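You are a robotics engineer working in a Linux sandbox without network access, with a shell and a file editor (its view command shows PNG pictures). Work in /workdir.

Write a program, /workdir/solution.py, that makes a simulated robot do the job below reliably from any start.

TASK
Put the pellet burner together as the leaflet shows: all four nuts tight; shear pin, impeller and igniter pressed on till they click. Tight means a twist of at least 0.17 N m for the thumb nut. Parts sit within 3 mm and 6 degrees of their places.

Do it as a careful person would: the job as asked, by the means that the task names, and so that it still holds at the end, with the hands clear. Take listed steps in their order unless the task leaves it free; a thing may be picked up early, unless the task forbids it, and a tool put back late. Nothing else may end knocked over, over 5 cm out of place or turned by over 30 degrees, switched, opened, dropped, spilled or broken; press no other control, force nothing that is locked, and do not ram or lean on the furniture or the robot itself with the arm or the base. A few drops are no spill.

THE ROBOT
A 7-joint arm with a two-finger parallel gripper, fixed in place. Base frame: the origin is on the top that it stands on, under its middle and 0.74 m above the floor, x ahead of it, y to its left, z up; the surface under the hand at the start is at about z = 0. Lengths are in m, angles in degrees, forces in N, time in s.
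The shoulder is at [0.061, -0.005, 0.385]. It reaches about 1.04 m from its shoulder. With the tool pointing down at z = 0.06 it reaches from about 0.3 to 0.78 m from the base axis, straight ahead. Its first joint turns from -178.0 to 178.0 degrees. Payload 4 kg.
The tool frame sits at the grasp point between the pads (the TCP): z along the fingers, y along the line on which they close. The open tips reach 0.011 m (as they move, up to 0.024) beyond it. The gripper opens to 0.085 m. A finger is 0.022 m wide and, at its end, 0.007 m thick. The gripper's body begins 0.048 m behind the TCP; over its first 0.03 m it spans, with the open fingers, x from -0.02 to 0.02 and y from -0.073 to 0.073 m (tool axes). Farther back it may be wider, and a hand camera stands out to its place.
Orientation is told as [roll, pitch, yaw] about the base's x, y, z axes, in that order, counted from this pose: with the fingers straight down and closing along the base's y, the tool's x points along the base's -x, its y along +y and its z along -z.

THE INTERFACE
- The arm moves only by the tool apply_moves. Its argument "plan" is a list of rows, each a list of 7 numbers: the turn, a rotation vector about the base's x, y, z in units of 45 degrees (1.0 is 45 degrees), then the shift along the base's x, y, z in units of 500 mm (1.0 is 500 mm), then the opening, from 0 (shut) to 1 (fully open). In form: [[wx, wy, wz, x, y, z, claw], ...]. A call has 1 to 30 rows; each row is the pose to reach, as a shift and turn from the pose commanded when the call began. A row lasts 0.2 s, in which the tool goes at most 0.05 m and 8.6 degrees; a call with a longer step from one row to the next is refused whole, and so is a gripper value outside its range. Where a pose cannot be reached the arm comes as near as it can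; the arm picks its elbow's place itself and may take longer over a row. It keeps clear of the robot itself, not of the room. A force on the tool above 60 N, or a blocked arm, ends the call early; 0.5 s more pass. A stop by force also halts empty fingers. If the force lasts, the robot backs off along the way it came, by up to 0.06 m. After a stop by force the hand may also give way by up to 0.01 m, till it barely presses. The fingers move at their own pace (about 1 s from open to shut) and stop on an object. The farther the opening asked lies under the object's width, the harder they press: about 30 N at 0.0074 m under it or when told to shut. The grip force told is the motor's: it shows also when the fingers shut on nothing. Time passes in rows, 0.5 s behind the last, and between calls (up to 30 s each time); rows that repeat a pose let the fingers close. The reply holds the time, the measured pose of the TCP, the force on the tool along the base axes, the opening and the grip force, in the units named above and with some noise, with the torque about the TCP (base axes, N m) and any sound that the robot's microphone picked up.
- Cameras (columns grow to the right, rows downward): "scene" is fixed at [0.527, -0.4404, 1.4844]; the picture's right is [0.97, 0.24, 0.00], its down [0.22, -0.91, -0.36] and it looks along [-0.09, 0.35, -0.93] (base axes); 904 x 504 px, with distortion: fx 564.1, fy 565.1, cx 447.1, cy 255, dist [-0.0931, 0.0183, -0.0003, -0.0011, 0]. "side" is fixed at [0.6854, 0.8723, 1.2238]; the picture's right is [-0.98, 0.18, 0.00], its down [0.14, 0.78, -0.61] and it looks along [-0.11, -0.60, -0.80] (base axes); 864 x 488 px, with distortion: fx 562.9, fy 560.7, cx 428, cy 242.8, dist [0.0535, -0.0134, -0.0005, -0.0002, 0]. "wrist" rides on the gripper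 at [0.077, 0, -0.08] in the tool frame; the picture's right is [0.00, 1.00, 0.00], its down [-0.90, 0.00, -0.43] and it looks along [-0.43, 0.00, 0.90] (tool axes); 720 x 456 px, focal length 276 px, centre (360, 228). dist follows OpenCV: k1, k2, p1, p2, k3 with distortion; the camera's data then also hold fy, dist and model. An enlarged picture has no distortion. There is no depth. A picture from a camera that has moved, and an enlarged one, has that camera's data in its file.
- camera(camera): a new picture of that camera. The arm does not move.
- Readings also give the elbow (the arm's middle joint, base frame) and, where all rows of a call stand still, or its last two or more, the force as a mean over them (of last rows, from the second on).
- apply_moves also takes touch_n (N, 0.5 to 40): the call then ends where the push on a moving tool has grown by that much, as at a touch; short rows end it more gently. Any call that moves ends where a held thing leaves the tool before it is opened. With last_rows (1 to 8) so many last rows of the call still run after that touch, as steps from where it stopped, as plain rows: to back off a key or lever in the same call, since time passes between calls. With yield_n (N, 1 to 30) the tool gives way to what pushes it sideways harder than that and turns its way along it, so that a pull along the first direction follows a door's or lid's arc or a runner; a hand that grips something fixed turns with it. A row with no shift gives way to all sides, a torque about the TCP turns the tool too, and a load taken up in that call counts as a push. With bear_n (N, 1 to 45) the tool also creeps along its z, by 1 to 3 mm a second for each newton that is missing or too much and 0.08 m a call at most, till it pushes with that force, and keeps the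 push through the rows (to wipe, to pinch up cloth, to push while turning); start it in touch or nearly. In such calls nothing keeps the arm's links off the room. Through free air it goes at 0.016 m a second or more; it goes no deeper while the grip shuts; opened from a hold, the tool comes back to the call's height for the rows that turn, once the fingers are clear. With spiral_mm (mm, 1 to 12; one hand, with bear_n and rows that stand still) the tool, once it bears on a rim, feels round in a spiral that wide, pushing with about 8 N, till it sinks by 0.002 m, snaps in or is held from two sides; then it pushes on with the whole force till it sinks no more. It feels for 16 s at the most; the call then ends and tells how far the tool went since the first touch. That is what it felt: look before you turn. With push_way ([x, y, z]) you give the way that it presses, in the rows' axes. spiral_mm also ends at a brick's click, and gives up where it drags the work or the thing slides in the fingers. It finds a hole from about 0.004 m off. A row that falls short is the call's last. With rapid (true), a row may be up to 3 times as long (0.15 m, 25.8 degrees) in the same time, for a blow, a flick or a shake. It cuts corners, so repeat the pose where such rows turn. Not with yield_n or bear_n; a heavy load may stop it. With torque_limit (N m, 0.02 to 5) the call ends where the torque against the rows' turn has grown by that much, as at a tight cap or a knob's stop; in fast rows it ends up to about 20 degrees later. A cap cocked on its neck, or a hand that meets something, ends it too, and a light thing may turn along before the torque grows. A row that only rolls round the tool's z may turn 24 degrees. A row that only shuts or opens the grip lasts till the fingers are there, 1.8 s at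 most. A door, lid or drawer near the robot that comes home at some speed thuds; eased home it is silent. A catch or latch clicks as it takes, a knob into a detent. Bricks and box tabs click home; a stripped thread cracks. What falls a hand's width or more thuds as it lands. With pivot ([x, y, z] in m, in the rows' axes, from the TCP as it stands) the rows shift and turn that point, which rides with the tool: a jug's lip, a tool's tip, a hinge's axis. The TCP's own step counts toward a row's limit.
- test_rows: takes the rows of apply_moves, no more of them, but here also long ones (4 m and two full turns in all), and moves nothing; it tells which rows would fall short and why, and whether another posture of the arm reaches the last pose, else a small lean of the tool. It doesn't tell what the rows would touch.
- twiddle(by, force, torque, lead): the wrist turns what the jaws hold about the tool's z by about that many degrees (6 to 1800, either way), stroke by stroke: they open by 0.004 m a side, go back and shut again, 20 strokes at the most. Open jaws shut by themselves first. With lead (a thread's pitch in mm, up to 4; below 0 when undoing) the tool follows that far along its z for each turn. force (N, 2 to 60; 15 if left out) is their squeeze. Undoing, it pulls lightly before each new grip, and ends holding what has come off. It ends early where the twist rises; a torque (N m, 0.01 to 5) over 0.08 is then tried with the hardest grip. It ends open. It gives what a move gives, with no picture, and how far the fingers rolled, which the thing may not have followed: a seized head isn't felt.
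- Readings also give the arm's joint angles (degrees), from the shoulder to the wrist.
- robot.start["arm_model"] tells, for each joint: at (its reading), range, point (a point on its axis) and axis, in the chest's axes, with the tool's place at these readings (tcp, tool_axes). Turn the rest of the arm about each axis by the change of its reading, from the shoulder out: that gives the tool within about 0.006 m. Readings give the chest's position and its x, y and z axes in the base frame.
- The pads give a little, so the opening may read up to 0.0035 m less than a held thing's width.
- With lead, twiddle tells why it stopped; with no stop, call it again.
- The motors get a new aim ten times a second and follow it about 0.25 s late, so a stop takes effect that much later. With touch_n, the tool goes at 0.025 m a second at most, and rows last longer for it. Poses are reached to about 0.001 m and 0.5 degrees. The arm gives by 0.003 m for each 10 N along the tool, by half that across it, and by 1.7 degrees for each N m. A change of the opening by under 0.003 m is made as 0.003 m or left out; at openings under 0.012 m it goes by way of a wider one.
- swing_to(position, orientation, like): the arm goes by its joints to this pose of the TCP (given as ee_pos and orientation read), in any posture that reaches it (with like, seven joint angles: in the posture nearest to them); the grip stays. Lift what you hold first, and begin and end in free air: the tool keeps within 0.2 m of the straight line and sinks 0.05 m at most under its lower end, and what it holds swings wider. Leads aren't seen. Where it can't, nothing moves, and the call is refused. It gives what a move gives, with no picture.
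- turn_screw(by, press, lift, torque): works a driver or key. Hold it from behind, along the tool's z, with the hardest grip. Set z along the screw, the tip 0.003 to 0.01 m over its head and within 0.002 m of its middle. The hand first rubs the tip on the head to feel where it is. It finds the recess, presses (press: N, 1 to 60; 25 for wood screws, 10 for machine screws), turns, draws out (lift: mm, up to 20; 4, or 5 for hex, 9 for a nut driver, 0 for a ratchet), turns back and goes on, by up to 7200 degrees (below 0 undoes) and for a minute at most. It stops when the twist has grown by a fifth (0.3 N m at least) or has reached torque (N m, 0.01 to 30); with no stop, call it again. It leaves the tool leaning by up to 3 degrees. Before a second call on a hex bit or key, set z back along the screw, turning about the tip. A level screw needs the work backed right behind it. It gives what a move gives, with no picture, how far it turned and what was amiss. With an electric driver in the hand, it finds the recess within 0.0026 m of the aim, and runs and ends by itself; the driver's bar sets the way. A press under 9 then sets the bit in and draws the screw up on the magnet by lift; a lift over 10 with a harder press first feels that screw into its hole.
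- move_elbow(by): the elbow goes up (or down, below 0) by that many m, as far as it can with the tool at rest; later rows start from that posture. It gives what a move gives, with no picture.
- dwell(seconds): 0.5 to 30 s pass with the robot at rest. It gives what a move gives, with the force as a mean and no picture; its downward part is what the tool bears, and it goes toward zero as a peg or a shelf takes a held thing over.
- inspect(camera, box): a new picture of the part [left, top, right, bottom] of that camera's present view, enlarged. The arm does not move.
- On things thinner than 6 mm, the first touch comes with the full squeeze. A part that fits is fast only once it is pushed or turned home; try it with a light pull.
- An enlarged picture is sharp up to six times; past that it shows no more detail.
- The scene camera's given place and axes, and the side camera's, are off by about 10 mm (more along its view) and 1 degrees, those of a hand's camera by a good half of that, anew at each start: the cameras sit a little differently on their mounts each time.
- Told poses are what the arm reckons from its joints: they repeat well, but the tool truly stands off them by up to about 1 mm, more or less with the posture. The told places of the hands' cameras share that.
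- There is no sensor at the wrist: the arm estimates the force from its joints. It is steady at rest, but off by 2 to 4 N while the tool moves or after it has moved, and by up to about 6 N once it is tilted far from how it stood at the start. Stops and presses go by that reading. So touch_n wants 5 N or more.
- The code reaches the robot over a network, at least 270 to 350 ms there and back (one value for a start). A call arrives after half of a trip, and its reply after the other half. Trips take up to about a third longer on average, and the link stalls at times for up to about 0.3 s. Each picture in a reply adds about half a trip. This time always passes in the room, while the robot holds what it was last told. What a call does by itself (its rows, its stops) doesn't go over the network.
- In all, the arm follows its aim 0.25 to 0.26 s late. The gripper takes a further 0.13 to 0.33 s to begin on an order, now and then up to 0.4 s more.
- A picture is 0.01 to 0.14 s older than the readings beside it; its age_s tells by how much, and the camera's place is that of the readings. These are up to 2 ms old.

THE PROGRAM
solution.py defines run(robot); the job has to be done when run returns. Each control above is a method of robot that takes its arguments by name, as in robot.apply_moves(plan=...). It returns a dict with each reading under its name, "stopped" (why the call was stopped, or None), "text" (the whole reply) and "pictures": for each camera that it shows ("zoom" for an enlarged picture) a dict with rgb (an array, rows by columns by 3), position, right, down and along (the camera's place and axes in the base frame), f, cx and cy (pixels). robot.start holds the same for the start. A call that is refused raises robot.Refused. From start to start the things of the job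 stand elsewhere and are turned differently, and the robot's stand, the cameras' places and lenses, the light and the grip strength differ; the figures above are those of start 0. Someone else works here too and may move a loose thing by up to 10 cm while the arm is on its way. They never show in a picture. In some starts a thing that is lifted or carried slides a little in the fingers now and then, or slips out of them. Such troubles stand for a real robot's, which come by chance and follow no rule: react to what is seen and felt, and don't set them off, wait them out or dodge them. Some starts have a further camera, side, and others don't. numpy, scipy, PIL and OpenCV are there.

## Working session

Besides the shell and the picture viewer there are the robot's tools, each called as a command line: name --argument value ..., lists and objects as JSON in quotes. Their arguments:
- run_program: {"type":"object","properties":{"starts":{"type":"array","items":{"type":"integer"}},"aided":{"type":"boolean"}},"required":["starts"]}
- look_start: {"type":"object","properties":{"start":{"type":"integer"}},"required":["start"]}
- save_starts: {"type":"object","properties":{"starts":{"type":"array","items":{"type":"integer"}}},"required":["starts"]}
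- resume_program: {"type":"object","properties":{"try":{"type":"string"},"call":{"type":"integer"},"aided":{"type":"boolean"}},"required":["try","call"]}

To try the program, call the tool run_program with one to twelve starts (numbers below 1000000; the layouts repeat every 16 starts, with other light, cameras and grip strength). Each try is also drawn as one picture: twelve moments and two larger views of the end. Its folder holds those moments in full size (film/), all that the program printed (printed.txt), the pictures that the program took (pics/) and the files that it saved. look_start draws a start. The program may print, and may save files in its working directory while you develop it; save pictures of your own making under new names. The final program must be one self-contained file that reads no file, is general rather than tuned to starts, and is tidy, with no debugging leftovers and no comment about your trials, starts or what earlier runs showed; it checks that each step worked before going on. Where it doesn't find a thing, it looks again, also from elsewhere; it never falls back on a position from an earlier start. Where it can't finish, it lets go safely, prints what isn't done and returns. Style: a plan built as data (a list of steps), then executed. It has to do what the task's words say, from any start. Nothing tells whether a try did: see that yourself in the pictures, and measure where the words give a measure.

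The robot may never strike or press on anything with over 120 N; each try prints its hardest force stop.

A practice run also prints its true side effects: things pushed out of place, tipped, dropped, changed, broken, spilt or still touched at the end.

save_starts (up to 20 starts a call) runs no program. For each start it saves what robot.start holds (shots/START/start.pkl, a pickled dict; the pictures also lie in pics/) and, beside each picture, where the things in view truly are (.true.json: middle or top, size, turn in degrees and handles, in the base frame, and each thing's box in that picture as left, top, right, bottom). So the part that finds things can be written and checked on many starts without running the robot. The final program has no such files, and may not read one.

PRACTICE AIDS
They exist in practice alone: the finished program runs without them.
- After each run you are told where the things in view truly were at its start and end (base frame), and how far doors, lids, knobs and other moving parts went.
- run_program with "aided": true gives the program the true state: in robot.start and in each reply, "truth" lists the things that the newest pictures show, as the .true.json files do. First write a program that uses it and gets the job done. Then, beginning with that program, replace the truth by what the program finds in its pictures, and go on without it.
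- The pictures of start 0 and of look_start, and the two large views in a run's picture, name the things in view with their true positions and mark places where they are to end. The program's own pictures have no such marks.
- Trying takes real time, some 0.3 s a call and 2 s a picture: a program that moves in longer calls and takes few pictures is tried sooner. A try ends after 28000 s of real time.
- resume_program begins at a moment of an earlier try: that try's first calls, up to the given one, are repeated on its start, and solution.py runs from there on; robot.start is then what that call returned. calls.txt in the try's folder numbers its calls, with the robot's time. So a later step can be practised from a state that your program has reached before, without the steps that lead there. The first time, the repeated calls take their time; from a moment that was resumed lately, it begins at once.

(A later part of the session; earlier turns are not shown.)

View /tmp/m.png

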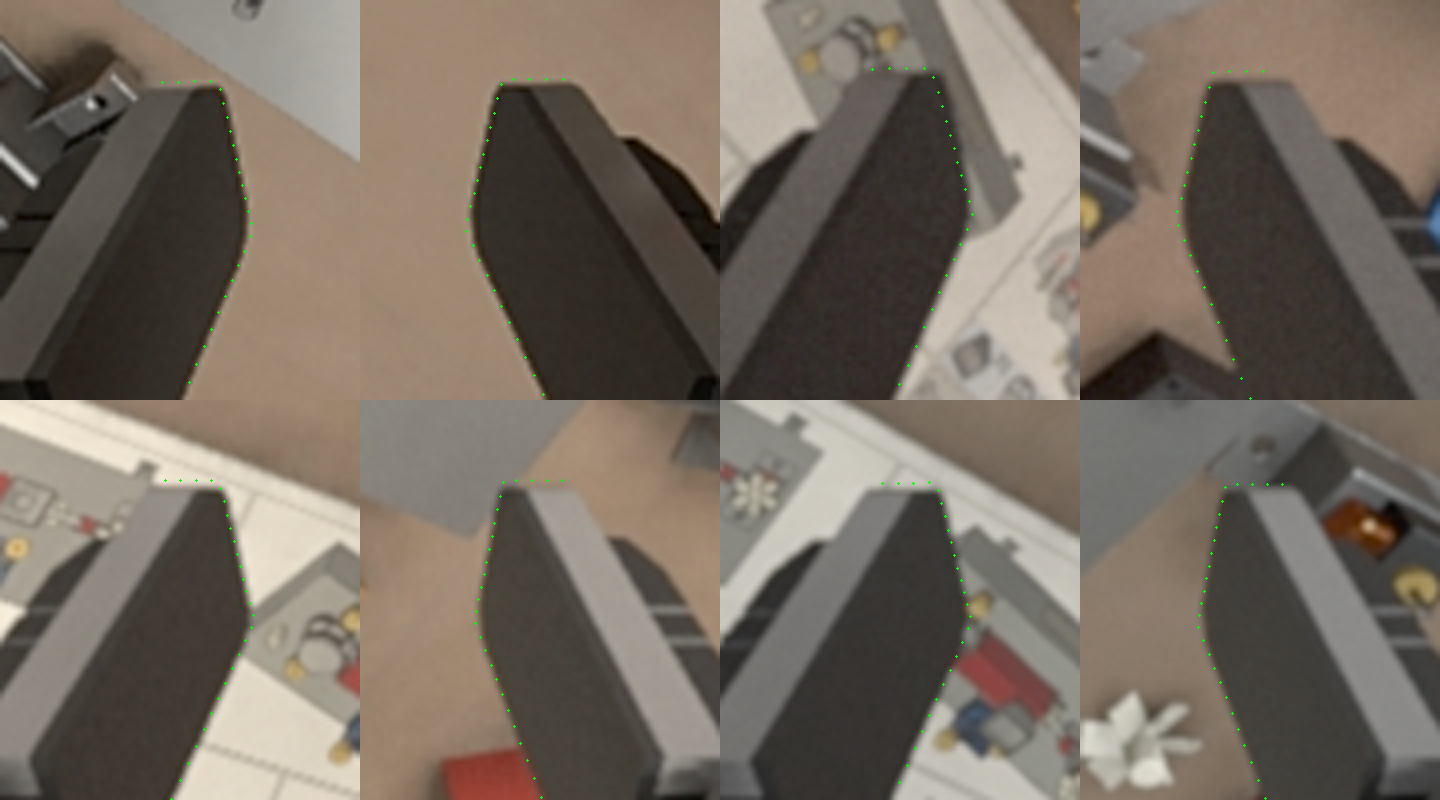

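```bash
cd /workdir; ls; ls dev src; md5sum solution.py /tmp/solution_025.py; wc -l solution.py; diff -r src src_025
```

```text
__pycache__
dev
pics
runs
shots
solution.py
src
src_019
src_022
src_024
src_025
start0
dev:
augers.py
base.py
build.sh
cal.pkl
cal.py
ch1.pkl
ch1.py
ch2.pkl
ch2.py
ch3.pkl
ch3.py
dbg1.py
det.pkl
det.py
det2.py
drift.py
ed.sh
entries.py
fallen.py
fp.py
fp2.py
fp3.py
geo.py
glare.py
joint.py
kin.py
leads.py
lg.sh
lib.py
mont.py
none.py
none2.py
none3.py
none4.py
obst.py
one.py
ortho.py
pano.py
parts.pkl
parts1.py
parts2.py
parts3.py
parts4.py
parts5.py
plan.py
refit_test.py
refs.pkl
rest_test.py
see.py
shapefit.py
smoke.py
snap.py
sub.py
t.py
t24.py
t24b.py
t24c.py
t41.py
t41b.py
t41c.py
t41d.py
t67.py
t67b.py
t73.py
t73b.py
t73c.py
t73d.py
t79.py
t79b.py
twist.py
verify.py
z_log.py
z_mix.py
z_nonuts.py
z_nutexp.py
z_resume.py
z_short.py
z_small.py
z_survey.py
z_torque.py
z_which.py
z_zdrop.py

src:
a_head.py
b_shapes.py
c_parts.py
c_z.py
d_vision.py
d_w_search.py
e_arm.py
f_bench.py
g_hand.py
h_scout.py
i_fitter.py
j_plan.py
844c82db3d5ab6a918fff8c01d62da2f  solution.py
91b87cf1e993760f6a4e099fd6ed45cb  /tmp/solution_025.py
2486 solution.py
diff -r src/h_scout.py src_025/h_scout.py
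281,283c281,282
<         for other in (1.5 * MM, 2 * reach):
<             if score < SURE:
<                 score, T = max((score, T), self.fit_near(thing, view, other), key=lambda fit: fit[0])
---
>         if score < SURE:
>             score, T = max((score, T), self.fit_near(thing, view, 2 * reach), key=lambda fit: fit[0])
344d342
<         self.leads.append(Thing(thing.kind, thing.pose, POSSIBLE))
diff -r src/j_plan.py src_025/j_plan.py
26c26
<     Step('pin', at_mm(43.1, 0, 6.5), 17.8, 'motor', 'auger', covers=('auger',), fasten='press_home', tight=10,
---
>     Step('pin', at_mm(43.1, 0, 6.5), 17.8, 'motor', 'auger', covers=('auger',), fasten='press_home', tight=6.5,
```

```bash
cd /workdir; cat dev/t73d.py; cat dev/t73b.py; cat dev/t79.py; grep -n "def calibrate" -A75 src/d_vision.py
```

```text
from t73b import *
R=pickle.load(open('refs.pkl','rb'))
def tips(xa=9.5,za=9.3,ha=42.8,hb=42.7,zb=10.4,hc=42.7):
    P=[]
    for s in (-1,1):
        p=np.array([(xa,s*(ha+6.5),za),(xa,s*ha,za),(-11,s*hb,zb),(-11,s*hc,-15)])*MM; back=np.tile(-UP,(3,1))
        P.append(Piece(np.hstack([p[:-1],p[1:],back,back,np.zeros((3,1))])))
    return Model(P+[box(-45,45,-45,45,-140,-130,show='')])
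def seen(M,v,reaches=(2.5,2,1.5,1,.8,.8)):
    T=refine(M,v.tool,[v],spread(3,3,3,.01,.01,.01),reaches,None,v.tool[:3,:3],pivot=np.zeros(3))
    return (inverse(v.tool)@T)[:3,3]*1e3
def views(k,mount):
    pm=picmap(f'025_start{k}'); return [View(loadpic(pm[n]),mount,.085) for n in sorted(pm)[:4]]
if __name__=='__main__':
    M=tips(); M.middle=np.zeros(3); M.radius=.05; A=[]
    for k,(m4,ref) in R.items():
        a=np.array([seen(M,v) for v in views(k,ref)]); b=np.array([seen(M,v) for v in views(k,m4)]); A.append(np.median(a,0))
        print(k,'ref',np.median(a,0).round(2),'spread',np.ptp(a,axis=0).round(2),' now',np.median(b,0).round(2),np.ptp(b,axis=0).round(2),'err',err(m4,ref)[:3])
    print(np.mean(A,0),np.std(A,0))
    ims=[]
    for k in (70,73,75,77):
        v=views(k,R[k][1])[1]; T=v.tool@pose(seen(M,v)*MM); im=(255*(v.rgb/255.)**.7).astype(np.uint8); uv=v.project(apply(T,outline(M,T,v,1.5*MM)[0]))
        for side in (-1,1):
            c=v.project(apply(v.tool,np.array([0,side*.046,.003]))); x0,y0=int(c[0]-45),int(c[1]-50)
            crop=cv2.resize(im[y0:y0+100,x0:x0+90],None,fx=4,fy=4,interpolation=cv2.INTER_CUBIC)
            for u in (uv-[x0,y0])*4: cv2.circle(crop,(int(u[0]),int(u[1])),1,(0,255,0),-1)
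            ims.append(crop)
    mont(ims,4,'/tmp/m.png')
from t73 import *
def joint_cal(views,ch,mount,reaches=(2,1.5,1.2,1,.8,.8),own=(0.5,0.08)):
    n=len(views); offs=[np.eye(4)]*n; strain=np.zeros(9+6*n)
    stiff=1/np.r_[[.02,.02,np.radians(5)],spread(10,10,10,1,1,1),np.tile(spread(*[own[0]]*3,*[own[1]]*3),n)]**2
    strain[3:9]=np.r_[mount[:3,3],np.radians(turn_of(mount))]
    for reach in reaches:
        rows=[];ms=[];ws=[]
        for k,v in enumerate(views):
            v.set_mount(mount); T=offs[k]@ch
            p,lat,miss,w=edge_misses(CHASSIS,T,v,reach*MM,()); J=np.zeros((len(p),9+6*n)); R=v.camera[:3,:3]
            J[:,:2]=lat[:,:2]; J[:,2]=np.cross(p-ch[:3,3],lat)[:,2]
            J[:,3:6]=-lat@R; J[:,6:9]=-np.cross(p-v.eye,lat)@R
            J[:,9+6*k:12+6*k]=lat; J[:,12+6*k:15+6*k]=np.cross(p-v.eye,lat)
            rows.append(J);ms.append(miss);ws.append(w)
        st=robust_solve(np.vstack(rows),np.concatenate(ms),np.concatenate(ws),max(.4*reach*MM,.6*MM),stiff,strain); strain=strain+st
        ch=shifted(turned(ch,np.degrees(st[2])*UP,ch[:3,3]),[st[0],st[1],0]); mount=mount@pose(st[3:6],turn(np.degrees(st[6:9])))
        offs=[shifted(turned(o,np.degrees(st[12+6*k:15+6*k]),v.eye),st[9+6*k:12+6*k]) for k,(o,v) in enumerate(zip(offs,views))]
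    return ch,mount,strain[9:].reshape(n,6)
def distinct(V):
    out=[]
    for n,v in V:
        if all(apart(v.tool,o.tool)>.01 or angle_between(v.tool,o.tool)>8 for o in out): out.append(v)
    return out
def err(m,ref):
    """apparent shift of the grasp point and of a point 8 cm beyond it, in the tool frame"""
    P=np.array([[0,0,.01],[0,0,.06]]); A=WRIST_CAMERA@m@inverse(WRIST_CAMERA@ref)
    return ((apply(A,P)-P)*1e3).round(1).ravel()
def one(k):
    run=f'025_start{k}'; ch,mount=calib(run); V=full_views(run,mount); D=distinct(V)
    for v in D[:4]: v.fingers=(finger_model(.085),v.tool)
    rch,ref,o=joint_cal(D,ch,mount,(3,3,2,2,1.5,1.2,1,.8,.8))
    c4,m4,_=joint_cal(D[:4],ch,mount,(3,3,2,2,1.5,1.2,1,.8,.8))
    return f'{k} n{len(D)} ref {show(rch)} {ref[:3,3]*1e3} {turn_of(ref)} own sd {(o.std(0)*[1e3,1e3,1e3,57,57,57]).round(2)}\n    now {err(mount,ref)} rot {turn_of(mount@inverse(ref)).round(2)}  joint4 {err(m4,ref)} rot {turn_of(m4@inverse(ref)).round(2)}'
if __name__=='__main__':
    from multiprocessing import Pool
    for r in Pool(2).imap(one,sys.argv[1:]): print(r,flush=True)
from joint import *
def calib(run):
    pm=picmap(run); ks=sorted(pm)[:4]; V=[View(loadpic(pm[k]),np.eye(4),0.085) for k in ks]
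    ch,sc=find_chassis(V[0]); g=pose([*ch[:2,3],DECK*MM],yaw=yaw_of(ch))
    return calibrate(V,[fit_chassis(v,g,0.028) for v in V])
def rebuilt(run,k,upto):
    ch,mount=calib(run); st=pickle.load(open(f'/workdir/shots/{k%16}/start.pkl','rb')); kin=Kinematics(st)
    h=Hand.__new__(Hand); h.bench=b=Bench(kin,ch); h.kinematics=kin; h.load=None; h.mount=mount; h.width=h.opening=0.085
    s=Scout(h); s.bench=b; s.in_stand={'igniter'}
    for step in PLAN:
        f=Fitter(s,step)
        if step.part==upto: return h,s,f
        th=Thing(KINDS[step.part],f.seat()); th.seated=inverse(ch)@th.pose; b.things.append(th)
if __name__=='__main__':
    run='025_start79'; h,s,f=rebuilt(run,79,'pin'); b=s.bench; pm=picmap(run); print(show(b.chassis),h.mount[:3,3]*1e3,turn_of(h.mount))
    K=KINDS['pin']; V=lambda n,w=0.085: View(loadpic(pm[n]),h.mount,w)
    for n,w in ((898,.028),(904,.085),(908,.085),(909,.085),(913,.05),(923,.085),(926,.085),(929,.085),(932,.085)):
        if n in (904,): f.sight_seat([V(903)])
        view=V(n,w); th=Thing(K,f.seat()); others=b.bodies(); lifts=np.arange(-2,12,0.7)[:,None]*MM*UP; g=th.pose
        sc=scan(K.model,g,lifts,view,MM,K.model.radius/25,others)-8*abs(lifts[:,2]-0.6*6.5*MM)
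        T=refine(K.model,shifted(g,lifts[sc.argmax()]),[view],spread(.7,.7,1.5,1,1,2),(2.5,1.8,1.2,.8,.8),others); th.pose=T
        print(n,'check',round(match(K.model,T,[view],others)[0]/K.usual,2),((T-f.seat())[:3,3]*1e3).round(1),round(tilt_of(T),1),f.in_place(th,6.5),end=' | ')
        b.things.append(th); r=s.refit(th,view,8*MM); b.things.remove(th)
        print('refit',round(r,2),((th.pose-f.seat())[:3,3]*1e3).round(1),round(tilt_of(th.pose),1),np.round(match(K.model,th.pose,[view],others),2),'overlap',[o.kind.name for o in b.things if overlap(th,o)])
270:def calibrate(views, fits):
271-    """The level chassis' pose and the camera's offset from its told place that explain the chassis' fits best."""
272-    marks = grid(0.16, 0.08, 0, step=0.04)
273-    shown = [view.inside(view.project(apply(T, marks))) for view, T in zip(views, fits)]
274-    seen = [view.local(apply(T, marks[keep])) for view, T, keep in zip(views, fits, shown)]
275-
276-    def unpack(x):
277-        return pose([x[0], x[1], DECK * MM], yaw=x[2]), pose(x[3:6], turn(x[6:9]))
278-
279-    def misses(x):
280-        chassis, mount = unpack(x)
281-        rows = [x[3:6] / 0.02, x[6:9] / 2]
282-        for view, keep, q in zip(views, shown, seen):
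283-            p = apply(inverse(view.told @ mount) @ chassis, marks[keep])
284-            rows.append(((p[:, :2] / p[:, 2:] - q[:, :2] / q[:, 2:]) / 0.004).ravel())
285-        return np.concatenate(rows)
286-
287-    return unpack(least_squares(misses, np.r_[fits[0][:2, 3], yaw_of(fits[0]), np.zeros(6)], x_scale='jac',
288-                                loss='soft_l1', f_scale=0.5).x)
```

```bash
cd /workdir; cat src/d_vision.py; sed -n 1,140p src/h_scout.py
```

```text
# ---------------------------------------------------------------- pictures and fitting

WRIST_CAMERA = pose([0.077, 0, -0.07935], np.array([[0, -0.90275, -0.43016], [1, 0, 0], [0, -0.43016, 0.90275]]))
WRIST_F, WRIST_SIZE = 276.1, np.array([720.0, 456.0])


class Camera:
    """The wrist camera, whose true place is its told place moved by mount."""

    def __init__(self, told, mount, opening, f=WRIST_F, centre=WRIST_SIZE / 2, size=WRIST_SIZE):
        self.told, self.tool = told, told @ inverse(WRIST_CAMERA)
        self.f, self.centre, self.size = f, centre, size
        self.fingers = (finger_model(round(opening, 3)), self.tool)
        self.set_mount(mount)

    def set_mount(self, mount):
        self.camera = self.told @ mount
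        self.eye = self.camera[:3, 3]

    def local(self, points):
        return (points - self.eye) @ self.camera[:3, :3]

    def project(self, points):
        q = self.local(points)
        return q[..., :2] / np.maximum(q[..., 2:], 1e-3) * self.f + self.centre

    def pixel(self, point):
        """The size of a pixel at this point."""
        return max(self.local(point)[2], 0.02) / self.f

    def inside(self, uv, margin=2):
        return np.all((uv > margin) & (uv < self.size - margin), axis=-1)

    def on_level(self, uv, z):
        rays = np.c_[(uv - self.centre) / self.f, np.ones(len(uv))] @ self.camera[:3, :3].T
        return self.eye + rays * ((z - self.eye[2]) / np.minimum(rays[:, 2:], -1e-3))

    def sees(self, points, others=()):
        """Which points lie in the picture and behind neither the fingers nor the other (model, pose) pairs."""
        seen = self.inside(self.project(points))
        for (model, T), grow in [(self.fingers, 1 * MM)] + [(other, -0.25 * MM) for other in others]:
            back = inverse(T)
            eye, local = apply(back, self.eye), apply(back, points)
            ways = unit(local - eye)
            near = seen & (np.linalg.norm(np.cross(ways, model.middle - eye), axis=1) < model.radius + 2 * MM)
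            if near.any():
                seen[near] = ~model.hides(eye, local[near], grow)
        return seen


class View(Camera):
    """A wrist picture."""

    def __init__(self, picture, mount, opening):
        axes = np.stack([picture['right'], picture['down'], picture['along']], 1)
        self.rgb = np.asarray(picture['rgb'])
        super().__init__(pose(picture['position'], Rotation.from_matrix(axes).as_matrix()), mount, opening, picture['f'],
                         np.array([picture['cx'], picture['cy']]), np.array(self.rgb.shape[1::-1]))
        self.fields, self.wiped = {}, np.zeros(self.rgb.shape[:2], bool)

    def log(self):
        return cv2.GaussianBlur(np.log(self.rgb.astype(np.float32) + 20), (0, 0), 0.7)

    def slope(self, axis):
        return cv2.Sobel(self.log, cv2.CV_32F, 1 - axis, axis, scale=0.125)

    def grain(self):
        return float(np.median(np.linalg.norm(self.slope(0)[::3, ::3], axis=2))) + 0.002

    def directions(self):
        """At each pixel: the edge's direction as a doubled-angle vector, and how clear the edge is."""
        gx, gy = self.slope(0), self.slope(1)
        xx, yy, xy = (gx * gx).sum(2), (gy * gy).sum(2), (gx * gy).sum(2)
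        return np.dstack([xx - yy, 2 * xy, xx + yy]) / (xx + yy + (3 * self.grain) ** 2)[..., None]

    def covered(self, things, margin=2):
        """A mask of the pixels that the (model, pose) pairs cover."""
        mask = np.zeros(self.rgb.shape[:2], np.uint8)
        for model, T in things:
            for solid in model.solids:
                corners = apply(T, solid.corners)
                if self.local(corners)[:, 2].max() > 0.02:
                    uv = np.clip(self.project(corners), -20000, 20000)
                    cv2.fillConvexPoly(mask, cv2.convexHull(np.int32(uv)), 1)
        return cv2.dilate(mask, np.ones((2 * margin + 1,) * 2, np.uint8)) > 0

    def without(self, things):
        """The view without the edges that the (model, pose) pairs account for, so that nothing else is seen in these."""
        ways = np.float32(circle(1, n=8))
        likest, masks = (self.directions[..., :2] @ ways.T).argmax(2), np.zeros((len(ways), *self.wiped.shape), np.uint8)
        for model, T in things:
            points, normals = outline(model, T, self, 2 * MM, [other for other in things if other[0] is not model])
            for point, alike in zip(apply(T, points), doubled(normals) @ ways.T > 0.6):
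                for k in np.flatnonzero(alike):
                    cv2.circle(masks[k], np.int32(self.project(point)).tolist(), round(2.5 * MM / self.pixel(point)), 1, -1)
        view = copy.copy(self)
        view.fields, view.wiped = {}, np.take_along_axis(masks, likest[None], 0)[0] > 0
        view.directions = self.directions * ~view.wiped[..., None]
        return view

    def field(self, blur):
        """The edges' directions, blurred over that many pixels and without those of the fingers."""
        blur = round(1.2 ** round(np.log(max(blur, 0.6)) / np.log(1.2)), 2)
        if blur not in self.fields:
            blurred = cv2.GaussianBlur(self.directions, (0, 0), blur)
            self.fields[blur] = blurred[..., :2] / (0.6 * blurred[..., 2:] + 0.4) * ~self.covered([self.fingers])[..., None]
        return self.fields[blur]


def sample(image, u, v):
    return cv2.remap(image, np.float32(u - 0.5), np.float32(v - 0.5), cv2.INTER_LINEAR)


def mask_at(mask, uv):
    column, row = np.clip(uv, 0, np.array(mask.shape[::-1]) - 1).astype(int).T
    return mask[row, column]


def outline(model, T, view, gap, others=None):
    """Points (in the model's frame) every gap along the edges that the view shows, and the edges' normals in the
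    picture.  With others None, only the model itself may hide them."""
    eye, e = apply(inverse(T), view.eye), model.edges
    first, second = (((eye - e[:, :3]) * e[:, k:k + 3]).sum(1) > 0 for k in (6, 9))
    e = e[np.where(e[:, 12] > 0, first != second, first | second)]
    along = e[:, 3:6] - e[:, :3]
    length = np.linalg.norm(np.cross(along, unit(eye - e[:, :3])), axis=1) + 1e-9
    ends = np.cumsum(length)
    marks = np.arange(gap / 2, ends[-1], gap)
    index = np.searchsorted(ends, marks)
    points = e[index, 3:6] - along[index] * ((ends[index] - marks) / length[index])[:, None]
    keep = ~model.hides(eye, points)
    if others is not None:
        keep &= view.sees(apply(T, points), others)
    points, along = points[keep], unit(along[index][keep])
    way = unit(view.project(apply(T, points + 1e-4 * along)) - view.project(apply(T, points)))
    return points, np.c_[-way[:, 1], way[:, 0]]


def doubled(normals):
    return np.c_[normals[:, 0] ** 2 - normals[:, 1] ** 2, 2 * normals[:, 0] * normals[:, 1]]


def scan(model, T, shifts, view, blur, gap, others=None):
    """How well the model's edges match the picture at pose T moved by each of the shifts (1 is perfect)."""
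    points, normals = outline(model, T, view, gap, others)
    if len(points) < 5:
        return np.zeros(len(shifts))
    q = np.float32(view.local(apply(T, points)))
    directions = view.field(blur / view.pixel(apply(T, model.middle)))
    wanted, scores = np.float32(doubled(normals) - doubled(normals).mean(0)).ravel(), []
    for part in np.array_split(np.float32(shifts @ view.camera[:3, :3]), len(shifts) // 2000 + 1):
        scale = view.f / np.maximum(q[:, 2] + part[:, 2:], 1e-3)
        u, v = ((q[:, k] + part[:, k:k + 1]) * scale + view.centre[k] for k in (0, 1))
        scores.append(sample(directions, u, v).reshape(len(part), -1) @ wanted / len(points))
    return np.concatenate(scores)


def grid(*spans, step):
    """All points within plus or minus the spans."""
    axes = [np.arange(-int(span / step), int(span / step) + 1) * step for span in spans]
    return np.stack(np.meshgrid(*axes, indexing='ij'), -1).reshape(-1, len(spans))


def find_edges(view, uv, normals, reach):
    """Offset along each normal to the likeliest edge within reach pixels, and how clear that edge is."""
    steps = np.arange(-np.ceil(reach) - 1, np.ceil(reach) + 1.1, 0.5)
    across = np.c_[normals[:, 1], -normals[:, 0]]
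    spots = uv[:, None] + normals[:, None] * steps[:, None]
    profile = sum(sample(view.log, *np.moveaxis(spots + k * across[:, None], 2, 0)) for k in (-1.5, 0, 1.5)) / 3
    slope = np.linalg.norm(profile[:, 2:] - profile[:, :-2], axis=2)
    before, here, after, steps = slope[:, :-2], slope[:, 1:-1], slope[:, 2:], steps[2:-2]
    merit = np.where((here >= before) & (here > after), np.sqrt(here) * np.exp(-1.4 * (steps / reach) ** 2), 0)
    best = (np.arange(len(uv)), merit.argmax(1))
    bend = np.minimum(before[best] - 2 * here[best] + after[best], -1e-9)
    clear = np.clip((here[best] - 1.5 * view.grain) / (8 * view.grain), 0, 1) * (merit[best] > 0)
    return steps[best[1]] + np.clip(0.25 * (before[best] - after[best]) / bend, -0.5, 0.5), clear


def edge_misses(model, T, view, reach, others):
    """Edge points, the normals of their planes of sight, how far beside them the picture's edges lie, weights."""
    pixel = view.pixel(apply(T, model.middle))
    gap = max(3 * pixel, model.radius / 60)
    points, normals = outline(model, T, view, gap, others)
    if len(points) == 0:
        return np.zeros((0, 3)), np.zeros((0, 3)), np.zeros(0), np.zeros(0)
    points = apply(T, points)
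    uv, depth = view.project(points), view.local(points)[:, 2]
    offset, clear = find_edges(view, uv, normals, max(reach / pixel, 1.8))
    lateral = np.c_[normals, -((uv - view.centre) / view.f * normals).sum(1)] @ view.camera[:3, :3].T
    noise = 0.15 * MM + 0.2 * depth / view.f
    return points, lateral, offset * depth / view.f, clear * gap / (5 * MM) / noise ** 2


def robust_solve(J, miss, weight, scale, stiffness, strain):
    """Least squares that disregards misses well beyond scale, with a spring on each unknown."""
    step = np.zeros(J.shape[1])
    for soft in (4, 2, 1, 1, 1):
        w = weight / (1 + ((miss - J @ step) / (soft * scale)) ** 2) ** 2
        step = np.linalg.solve(J.T @ (J * w[:, None]) + np.diag(stiffness), J.T @ (w * miss) - stiffness * strain)
    return step


def spread(x, y, z, roll, pitch, yaw):
    """How far a fit may stray from its first guess: mm along and degrees about three axes."""
    return np.r_[np.array([x, y, z]) * MM, np.radians([roll, pitch, yaw])]


def refine(model, T, views, stray, reaches, others=(), axes=np.eye(3), guess=None, pivot=None):
    """Moves pose T until the model's edges lie on those of the views; stray tells how far from guess, in axes."""
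    guess = T if guess is None else guess
    pivot = model.middle if pivot is None else pivot
    for reach in reaches:
        found = [edge_misses(model, T, view, reach * MM, others) for view in views]
        points, lateral, miss, weight = (np.concatenate(column) for column in zip(*found))
        centre = apply(T, pivot)
        J = np.hstack([lateral @ axes, np.cross(points - centre, lateral) @ axes])
        strain = np.r_[(centre - apply(guess, pivot)) @ axes, np.radians(turn_of(T @ inverse(guess))) @ axes]
        scale = max(0.4 * reach * MM, 0.7 * min(view.pixel(centre) for view in views))
        step = robust_solve(J, miss, weight, scale, 1 / stray ** 2, strain)
        T = shifted(turned(T, np.degrees(axes @ step[3:]), centre), axes @ step[:3])
    return T


def match(model, T, views, others=()):
    """The share of the model's visible edges that the views bear out, and the share of them that is visible."""
    hits, moot, seen, whole = 0.0, 0, 0, 0
    for view in views:
        pixel = view.pixel(apply(T, model.middle))
        gap = max(2 * pixel, model.radius / 60)
        points, normals = outline(model, T, view, gap)
        shown = view.sees(apply(T, points), others)
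        whole += len(points)
        if shown.any():
            uv, normals = view.project(apply(T, points[shown])), normals[shown]
            slack = max(0.35 * MM / pixel, 0.9)
            offset, clear = find_edges(view, uv, normals, 2.5 * slack)
            uv = uv + normals * offset[:, None]
            facing = (unit(sample(view.field(0.8), uv[:, :1], uv[:, 1:])[:, 0]) * doubled(normals)).sum(1)
            wiped = mask_at(view.wiped, uv)
            hits += (np.minimum(2 * clear, 1) * (facing > 0.75) * ~wiped * np.exp(-0.5 * (offset / slack) ** 2)).sum()
            moot, seen = moot + wiped.sum(), seen + shown.sum()
    return hits / max(seen - 0.7 * moot, 1), seen / max(whole, 1)


def fit_chassis(view, guess, reach):
    """The chassis' pose in one view whose camera may be off, within about reach of the guess."""
    shifts = grid(reach, reach, reach, step=reach / 7)
    best = shifts[scan(CHASSIS, guess, shifts, view, reach / 10, 8 * MM, ()).argmax()]
    return refine(CHASSIS, shifted(guess, best), [view], spread(10, 10, 10, 1.5, 1.5, 2), (6, 5, 4, 3, 2, 1.5, 1, 1))


def find_chassis(view):
    """The likeliest pose of the chassis in a view from high above, and how well it matches."""
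    below = view.on_level(view.centre[None], DECK * MM)[0]
    shifts = grid(0.6, 0.6, 0, step=0.01)
    shifts = shifts[view.inside(view.project(below + shifts), 20)]
    trials = []
    for yaw in range(0, 360, 3):
        scores = scan(CHASSIS, pose(below, yaw=yaw), shifts, view, 5 * MM, 22 * MM)
        trials.append((scores.max(), pose(below + shifts[scores.argmax()], yaw=yaw)))
    trials.sort(key=lambda trial: -trial[0])
    places = [T @ pose(yaw=half) for _, T in trials[:12] for half in (0, 180)]
    fits = [refine(CHASSIS, T, [view], spread(20, 20, 15, 0.7, 0.7, 5), (14, 10, 7, 5, 3, 3)) for T in places]
    return max(((T, np.prod(np.power(match(CHASSIS, T, [view]), [1, 0.3]))) for T in fits), key=lambda fit: fit[1])


def calibrate(views, fits):
    """The level chassis' pose and the camera's offset from its told place that explain the chassis' fits best."""
    marks = grid(0.16, 0.08, 0, step=0.04)
    shown = [view.inside(view.project(apply(T, marks))) for view, T in zip(views, fits)]
    seen = [view.local(apply(T, marks[keep])) for view, T, keep in zip(views, fits, shown)]

    def unpack(x):
        return pose([x[0], x[1], DECK * MM], yaw=x[2]), pose(x[3:6], turn(x[6:9]))

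    def misses(x):
        chassis, mount = unpack(x)
        rows = [x[3:6] / 0.02, x[6:9] / 2]
        for view, keep, q in zip(views, shown, seen):
            p = apply(inverse(view.told @ mount) @ chassis, marks[keep])
            rows.append(((p[:, :2] / p[:, 2:] - q[:, :2] / q[:, 2:]) / 0.004).ravel())
        return np.concatenate(rows)

    return unpack(least_squares(misses, np.r_[fits[0][:2, 3], yaw_of(fits[0]), np.zeros(6)], x_scale='jac',
                                loss='soft_l1', f_scale=0.5).x)
# ---------------------------------------------------------------- looking

SURE, LIKELY, POSSIBLE = 0.8, 0.62, 0.3      # scores of a match
SCENERY = ('rest', 'mug')                    # things that only have to be kept clear of


def overlap(one, other):
    """Whether two things would take up the same room."""
    if np.linalg.norm(one.middle - other.middle) > one.kind.model.radius + other.kind.model.radius:
        return False
    if {one.kind.name, other.kind.name} in ({'auger', 'rest'}, {'stand', 'pin'}, {'stand', 'igniter'}):
        return False
    if other.seated is not None or other.corners[:, 2].min() > 0.01:
        return (clearance(0.4 * one.middle + 0.6 * one.corners, [other.body]) < 0).mean() > 0.25
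    outlines = [cv2.convexHull(np.float32(thing.corners[:, :2] / MM)) for thing in (one, other)]
    return cv2.intersectConvexConvex(*outlines)[0] > 0.3 * min(map(cv2.contourArea, outlines))


def ways_to_lie(kind):
    """The poses in which a thing is looked for, the usual one first."""
    if not kind.rolls:
        return kind.rests
    slopes = [pose(rotation=turn([0, pitch, 0])) for pitch in (0, 14, -14, 28, -28, 42, -42)]
    return [shifted(T, (3 * MM - apply(T, kind.model.wire)[:, 2].min()) * UP) for T in slopes]


def variants(kind, T):
    """The turns that a thing may have which was found at pose T: one on its side is easily mistaken end for end."""
    centre = apply(T, np.array(kind.balance or (0, 0, 0)) * MM)
    if kind.rolls:
        return [turned(T @ pose(rotation=turn([roll, 0, 0])), yaw * UP, centre)
                for roll in range(0, 360, 45) for yaw in range(-9, 10, 3)]
    yaws = range(0, 360, 6) if 20 < tilt_of(T) < 160 else (0, -4, 4, -8, 8) if kind.period else (0,)
    return [turned(T, yaw * UP, centre) for yaw in yaws]


def screwed(kind, T):
    """All poses of the auger on the line of pose T, either way round, but for a shift along it."""
    centre = pose(np.array(kind.balance) * MM)
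    return [T @ centre @ pose(rotation=turn([roll, 0, 0])) @ pose(yaw=flip) @ inverse(centre)
            for flip in (0, 180) for roll in range(0, 360, 10)]


def sidestepped(kind, T, eye):
    """Poses of the auger on the table that are easily taken for pose T: beside it and rolled."""
    T = pose(apply(T, kind.model.middle), yaw=yaw_of(T)) @ pose(rotation=turn([roll_of(T), 0, 0])) @ pose(-kind.model.middle)
    return [shifted(grounded(kind, T @ pose(rotation=turn([roll, 0, 0])), eye, 0.0), aside * MM * heading(yaw_of(T) + 90))
            for aside in range(-10, 11, 2) for roll in range(-90, 91, 15)]


def grounded(kind, T, eye, ground):
    """Pose T, moved along the line of sight until the thing lies on ground of that height."""
    sight = apply(T, kind.model.middle) - eye
    return shifted(T, sight * (ground - apply(T, kind.model.wire)[:, 2].min()) / sight[2])


def fit_in_both(kind, T, view, other, others):
    """The (score, pose) in two views of a thing that fits the first at pose T, but may be nearer or farther."""
    model = kind.model
    shifts = np.arange(-25, 26)[:, None] * MM * unit(apply(T, model.middle) - view.eye)
    T = shifted(T, shifts[scan(model, T, shifts, other, 1.5 * MM, model.radius / 20, others).argmax()])
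    T = refine(model, T, [view, other], spread(4, 4, 4, 8, 8, 8), (3, 2, 1.5, 1, 1), others)
    return min(match(model, T, [one], others)[0] for one in (view, other)) / kind.usual, T


def by_label(fan, T, view, others):
    """The fan's faces differ only by the blue label on the upper one.  Of the poses that look like T, this is the one
    nearest to its present pose that has the label on the side where the view shows it."""
    def facing(T):
        return unit(view.eye - apply(T, fan.kind.model.middle)) @ T[:3, 2]

    def blueness(points):
        uv = view.project(points)
        return np.median(sample(view.log, uv[:, :1], uv[:, 1:])[:, 0] @ [-1, 0, 1])

    poses = [T @ flip @ alike for flip in (np.eye(4), pose(25 * MM * UP, turn([180, 0, 0]))) for alike in fan.kind.alike]
    front = max(poses, key=facing)
    hub, frame = (apply(front, np.c_[circle(r), np.full(24, 25)] * MM) for r in (5, 28.5))
    if facing(front) > 0.25 and view.sees(hub, others).all():
        poses = [T for T in poses if (facing(T) > 0) == (blueness(hub) > blueness(frame) + 0.25)]
    return min(poses, key=lambda T: angle_between(T, fan.pose))


class Scout:
    """Finds the chassis and the things round it, and keeps their poses true."""

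    def __init__(self, hand):
        self.hand, self.kinematics = hand, hand.kinematics
        self.bench, self.last_view, self.leads, self.stations = None, None, [], []
        self.in_stand, self.handled = set(IN_STAND), set()

    def station(self, bearing, radius, lean, height=0.48):
        return hand_pose(self.kinematics.shoulder * [1, 1, 0] + radius * heading(bearing) + height * UP, bearing, lean)

    def set_up(self):
        """Finds the chassis, and from several pictures of it how the camera sits on its mount."""
        hand, first = self.hand, self.kinematics.bearing(self.hand.tool[:3, 3])
        inward = -35 if first > 0 else 35
        for T in [self.station(first + k * inward, *spot) for spot in ((0.36, 16), (0.46, 25.5)) for k in (0, 1, 2)]:
            hand.swing(T)
            hand.go([T])
            view = hand.look()
            chassis, score = find_chassis(view)
            if score > 0.48:
                self.bench = hand.bench = Bench(self.kinematics, pose([*chassis[:2, 3], DECK * MM], yaw=yaw_of(chassis)))
                if self.calibrate([view]):
                    return
        raise Trouble('the chassis was not found')

    def calibrate(self, views):
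        hand, guess = self.hand, self.bench.chassis
        bearing = self.kinematics.bearing(guess[:3, 3])
        fits = [fit_chassis(views[0], guess, 0.028)]
        for side, height in ((-100, 0.27), (0, 0.2), (100, 0.22), (50, 0.3), (-50, 0.22), (0, 0.32)):
            hand.travel(self.kinematics.within_reach(hand_pose([*guess[:2, 3], height], bearing + side)))
            view = hand.look()
            T = fit_chassis(view, guess, 0.028)
            hit, seen = match(CHASSIS, T, [view])
            if hit > 0.5 and seen > 0.55:
                views, fits = views + [view], fits + [T]
            if len(views) == 4:
                chassis, hand.mount = calibrate(views, fits)
                self.bench = hand.bench = Bench(self.kinematics, chassis)
                return True
        return False

    def missing(self):
        counts = {kind: kind.count - sum(thing.kind is kind for thing in self.bench.things) for kind in KINDS.values()}
        return [kind for kind, count in counts.items() if count > 0 and kind.name not in self.in_stand]

    def model_of(self, kind):
        return filled_stand(self.in_stand) if kind.name == 'stand' else kind.model

    def shown_from(self, T, spots):
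        camera = Camera(T @ WRIST_CAMERA, self.hand.mount, FULL_OPENING)
        near = np.linalg.norm((spots - camera.eye)[:, :2], axis=1) < 0.42
        return near & camera.inside(camera.project(spots), 25) & camera.sees(spots, self.bench.furniture())

    def next_stations(self):
        """Places to look from, not used lately, that together show the whole table and above all what was seen least."""
```

```bash
cd /workdir; cat src/b_shapes.py; grep -n "finger_model" -B2 -A14 src/c_*.py | head -80; cat dev/t73.py; cat dev/joint.py | head -40; nproc
```

```text
# ---------------------------------------------------------------- edge models

@dataclass
class Piece:
    """A convex solid (or, without planes, a line drawn on one).  An edge row holds both ends, the normals of
    both faces, and whether it shows only as an outline."""
    edges: np.ndarray
    planes: np.ndarray = None
    corners: np.ndarray = None
    colour: str = None

    def moved(self, T):
        R, t, e = T[:3, :3], T[:3, 3], self.edges
        edges = np.hstack([apply(T, e[:, 0:3]), apply(T, e[:, 3:6]), e[:, 6:9] @ R.T, e[:, 9:12] @ R.T, e[:, 12:]])
        if self.planes is None:
            return Piece(edges)
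        normals = self.planes[:, :3] @ R.T
        return Piece(edges, np.c_[normals, self.planes[:, 3] + normals @ t], apply(T, self.corners), self.colour)


def circle(r, x=0.0, y=0.0, n=24):
    a = np.arange(n) * 2 * np.pi / n
    return np.c_[x + r * np.cos(a), y + r * np.sin(a)]


def rect(x0, x1, y0, y1):
    return np.array([[x0, y0], [x1, y0], [x1, y1], [x0, y1]], float)


def square(half, x=0.0):
    return rect(x - half, x + half, -half, half)


def loft(foot, z0, top, z1, colour=None, show='fst'):
    """The solid between two outlines; show names the edges to use: foot, sides, top, or the top as an outline only."""
    n = len(foot)
    low, high = np.c_[foot, np.full(n, z0)] * MM, np.c_[top, np.full(n, z1)] * MM
    side = unit(np.cross(np.roll(low, -1, 0) - low, high - low))
    up, flag = np.tile(UP, (n, 1)), np.zeros((n, 1))
    rows = {'f': np.hstack([low, np.roll(low, -1, 0), side, -up, flag]),
            't': np.hstack([high, np.roll(high, -1, 0), side, up, flag]),
            'o': np.hstack([high, np.roll(high, -1, 0), side, up, flag + 1]),
            's': np.hstack([low, high, side, np.roll(side, 1, 0), flag + (n > 4)])}
    planes = np.vstack([np.c_[side, (side * low).sum(1)], [0, 0, 1, z1 * MM], [0, 0, -1, -z0 * MM]])
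    return Piece(np.vstack([rows[k] for k in show] or [np.zeros((0, 13))]), planes, np.vstack([low, high]), colour)


def box(x0, x1, y0, y1, z0, z1, colour=None, show='fst'):
    return loft(rect(x0, x1, y0, y1), z0, rect(x0, x1, y0, y1), z1, colour, show)


def cylinder(r, z0, z1, x=0.0, y=0.0, colour=None, show='fst', n=24, top=None):
    return loft(circle(r, x, y, n), z0, circle(top or r, x, y, n), z1, colour, show)


def rounded(profile, colour=None, show='so'):
    """Cones stacked through (r, z) points, whose joints show as an outline only; show holds for the lowest."""
    cones = [cylinder(r, z0, z1, colour=colour, show='so' if k else show, top=top)
             for k, ((r, z0), (top, z1)) in enumerate(zip(profile, profile[1:]))]
    for cone, above in zip(cones, cones[1:]):
        cone.edges[-24:, 9:12] = above.edges[-24:, 6:9]
    return cones


def fillet(r, z, size):
    """The profile of a rounded upper edge."""
    return [(r - size + size * np.cos(angle), z - size + size * np.sin(angle)) for angle in np.linspace(0, np.pi / 2, 4)]


def line(outline, z, facing=1.0):
    """A closed outline on a level face, such as the rim of a hole."""
    p = np.c_[outline, np.full(len(outline), z)] * MM
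    up = np.tile(UP * facing, (len(p), 1))
    return Piece(np.hstack([p, np.roll(p, -1, 0), up, up, np.zeros((len(p), 1))]))


def dotted(starts, ends, gap):
    """Points at most gap apart along line segments."""
    counts = np.ceil(np.linalg.norm(ends - starts, axis=1) / gap).astype(int) + 1
    return np.vstack([np.linspace(a, b, n) for a, b, n in zip(starts, ends, counts)])


class Model:
    def __init__(self, pieces):
        self.pieces = pieces
        self.edges = np.vstack([p.edges for p in pieces])
        self.solids = [p for p in pieces if p.planes is not None]
        self.corners = np.vstack([p.corners for p in self.solids])
        self.low, self.high = self.corners.min(0), self.corners.max(0)
        self.middle = (self.low + self.high) / 2
        self.radius = np.linalg.norm(self.corners - self.middle, axis=1).max()
        self.planes = np.vstack([p.planes for p in self.solids])
        self.first = np.cumsum([0] + [len(p.planes) for p in self.solids[:-1]])

    def wire(self):
        """Points along all edges."""
        lines = [self.edges[:, :6]]
        for low, high in (np.split(solid.corners, 2) for solid in self.solids):
            lines += [np.hstack(pair) for pair in ((low, high), (low, np.roll(low, 1, 0)), (high, np.roll(high, 1, 0)))]
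        lines = np.vstack(lines)
        return np.unique(dotted(lines[:, :3], lines[:, 3:], max(3 * MM, self.radius / 70)).round(4), axis=0)

    def entry(self, eye, points, grow=0.0):
        """For each ray from eye and each solid: the share of the way to its point at which it enters, or inf."""
        normals = self.planes[:, :3]
        rate = (points - eye) @ normals.T
        rate[np.abs(rate) < 1e-12] = 1e-12
        share = (self.planes[:, 3] + grow - normals @ eye) / rate
        enter = np.maximum.reduceat(np.where(rate < 0, share, -np.inf), self.first, axis=1)
        leave = np.minimum.reduceat(np.where(rate > 0, share, np.inf), self.first, axis=1)
        return np.where((enter < leave) & (leave > 0), enter, np.inf)

    def hides(self, eye, points, grow=-0.25 * MM):
        return self.entry(eye, points, grow).min(1) < 1

    def distance(self, points):
        """Roughly how far points lie outside the model; below 0 inside."""
        over = points @ self.planes[:, :3].T - self.planes[:, 3]
        return np.maximum.reduceat(over, self.first, axis=1).min(1)


src/c_parts.py-172-
src/c_parts.py-173-@functools.cache
src/c_parts.py:174:def finger_model(opening):
src/c_parts.py-175-    return Model([box(*b, show='') for b in hand_boxes(opening)[[0, 1, 2, 3, 5, 6, 7, 8]]])
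src/c_parts.py-176-
src/c_parts.py-177-
from t79 import *
def full_views(run,mount):
    pm=picmap(run); calls={int(c[0]):c[3] for c in (l.split() for l in open(f'/workdir/runs/{run}/calls.txt'))}
    return [(n,View(loadpic(pm[n]),mount,0.03)) for n in sorted(pm) if calls[n]=='camera']
def one(k):
    run=f'025_start{k}'; ch,mount=calib(run); V=full_views(run,mount); out=f'{k} chassis {show(ch)} mount {mount[:3,3]*1e3} {turn_of(mount)}\n'
    ds=[]
    for n,v in V:
        T=refine(CHASSIS,ch,[v],spread(2,2,1,.02,.02,.3),(3,2,1.2,.8,.8)); d=(T-ch)[:3,3]*1e3
        ds.append(np.r_[d@np.array([heading(yaw_of(v.tool)),heading(yaw_of(v.tool)+90),UP]).T,d[:2]])
        if len(sys.argv)==2: out+=f'  {n} z{v.eye[2]:.2f} yaw {yaw_of(v.tool):.0f} d {d.round(1)} tool-frame {ds[-1][:3].round(1)} m {np.round(match(CHASSIS,T,[v]),2)}\n'
    ds=np.array(ds[4:]); return out+f'   mean (tool x,y,z; base x,y) {ds.mean(0).round(2)} sd {ds.std(0).round(2)}'
if __name__=='__main__':
    from multiprocessing import Pool
    for r in Pool(2).imap(one,sys.argv[1:]): print(r,flush=True)
"""development: joint fit of shape parameters over logged refit / sits pictures"""
import sys; sys.path.insert(0,'/workdir/dev')
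from lib import *
def picmap(run):
    calls=[l.split() for l in open(f'/workdir/runs/{run}/calls.txt')]
    pc=[int(c[0]) for c in calls if len(c)>3 and c[3] in('inspect','camera')]
    pics=[p for p in sorted(glob.glob(f'/workdir/runs/{run}/pics/*.png'),key=lambda p:int(os.path.basename(p).split('_')[0])) if not os.path.basename(p).startswith('000')]
    return dict(zip(pc,pics))
def parse_pose(s):
    x,y,z,r,yaw=re.search(r'\((\S+) (\S+) (\S+) \| \[(.*?)\] (\S+)\)',s).groups()
    r=[*map(float,r.split())]
    if len(r)==2: r=r+[min(np.arange(-130,130,0.25),key=lambda c:abs(yaw_of(pose(rotation=turn(r+[c]))))+abs(c)/1000) if np.hypot(*r)>8 else 0]
    return pose(np.array([x,y,z],float)*MM,turn([0,0,float(yaw)])@turn(r))
def collect(name,runs=None,least=0.7,with_truth=False):
    out=[]
    for d in runs or sorted(glob.glob('/workdir/runs/01*')):
        run=os.path.basename(d)
        if not os.path.exists(f'/workdir/runs/{run}/log.txt'): continue
        try: mount,ch=runmount(run)
        except Exception: continue
        pm=picmap(run); w=0.085
        for l in open(f'/workdir/runs/{run}/log.txt'):
            m=re.match(r'\[(\d+) ',l)
            if not m: continue
            n=int(m.group(1)); ww=re.search(r' w (\d+\.\d) g ',l)
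            if ww: w=float(ww.group(1))*MM
            m=re.search(rf'(refit|sits) {name} (?:True )?(\d\.\d+)',l)
            if m and float(m.group(2))>least and n in pm:
                T=parse_pose(l); T=ch@T if m.group(1)=='sits' else T
                tr=re.search(r'vs-truth \[(.*?)\] yaw (\S+) tilt (\S+)',l)
                tr=tr and (apply(T,KINDS[name].model.middle)-np.array(tr[1].split(),float)*MM,yaw_of(T)-float(tr[2]),float(tr[3]))
                out.append([View(loadpic(pm[n]),mount,w),T,f'{run}:{n}:{m.group(1)}',ch]+[tr]*with_truth)
    return out
def esamples(model,T,view,gap,others):
    eye,e=apply(inverse(T),view.eye),model.edges
    f1,f2=(((eye-e[:,:3])*e[:,k:k+3]).sum(1)>0 for k in(6,9)); ok=np.where(e[:,12]>0,f1!=f2,f1|f2)
    a,b=(view.project(apply(T,e[:,k:k+3])) for k in(0,3)); L=np.linalg.norm(a-b,axis=1)
    n=np.where(ok,np.clip(np.round(L/gap),1,400),0).astype(int); ix=np.repeat(np.arange(len(e)),n); t=np.concatenate([(np.arange(k)+.5)/k for k in n if k])
    P=e[ix,:3]+(e[ix,3:6]-e[ix,:3])*t[:,None]; ok=~model.hides(eye,P)&view.sees(apply(T,P),others); d=unit(b-a)[ix]
    return ix[ok],t[ok],np.c_[-d[ok,1],d[ok,0]]
2
```

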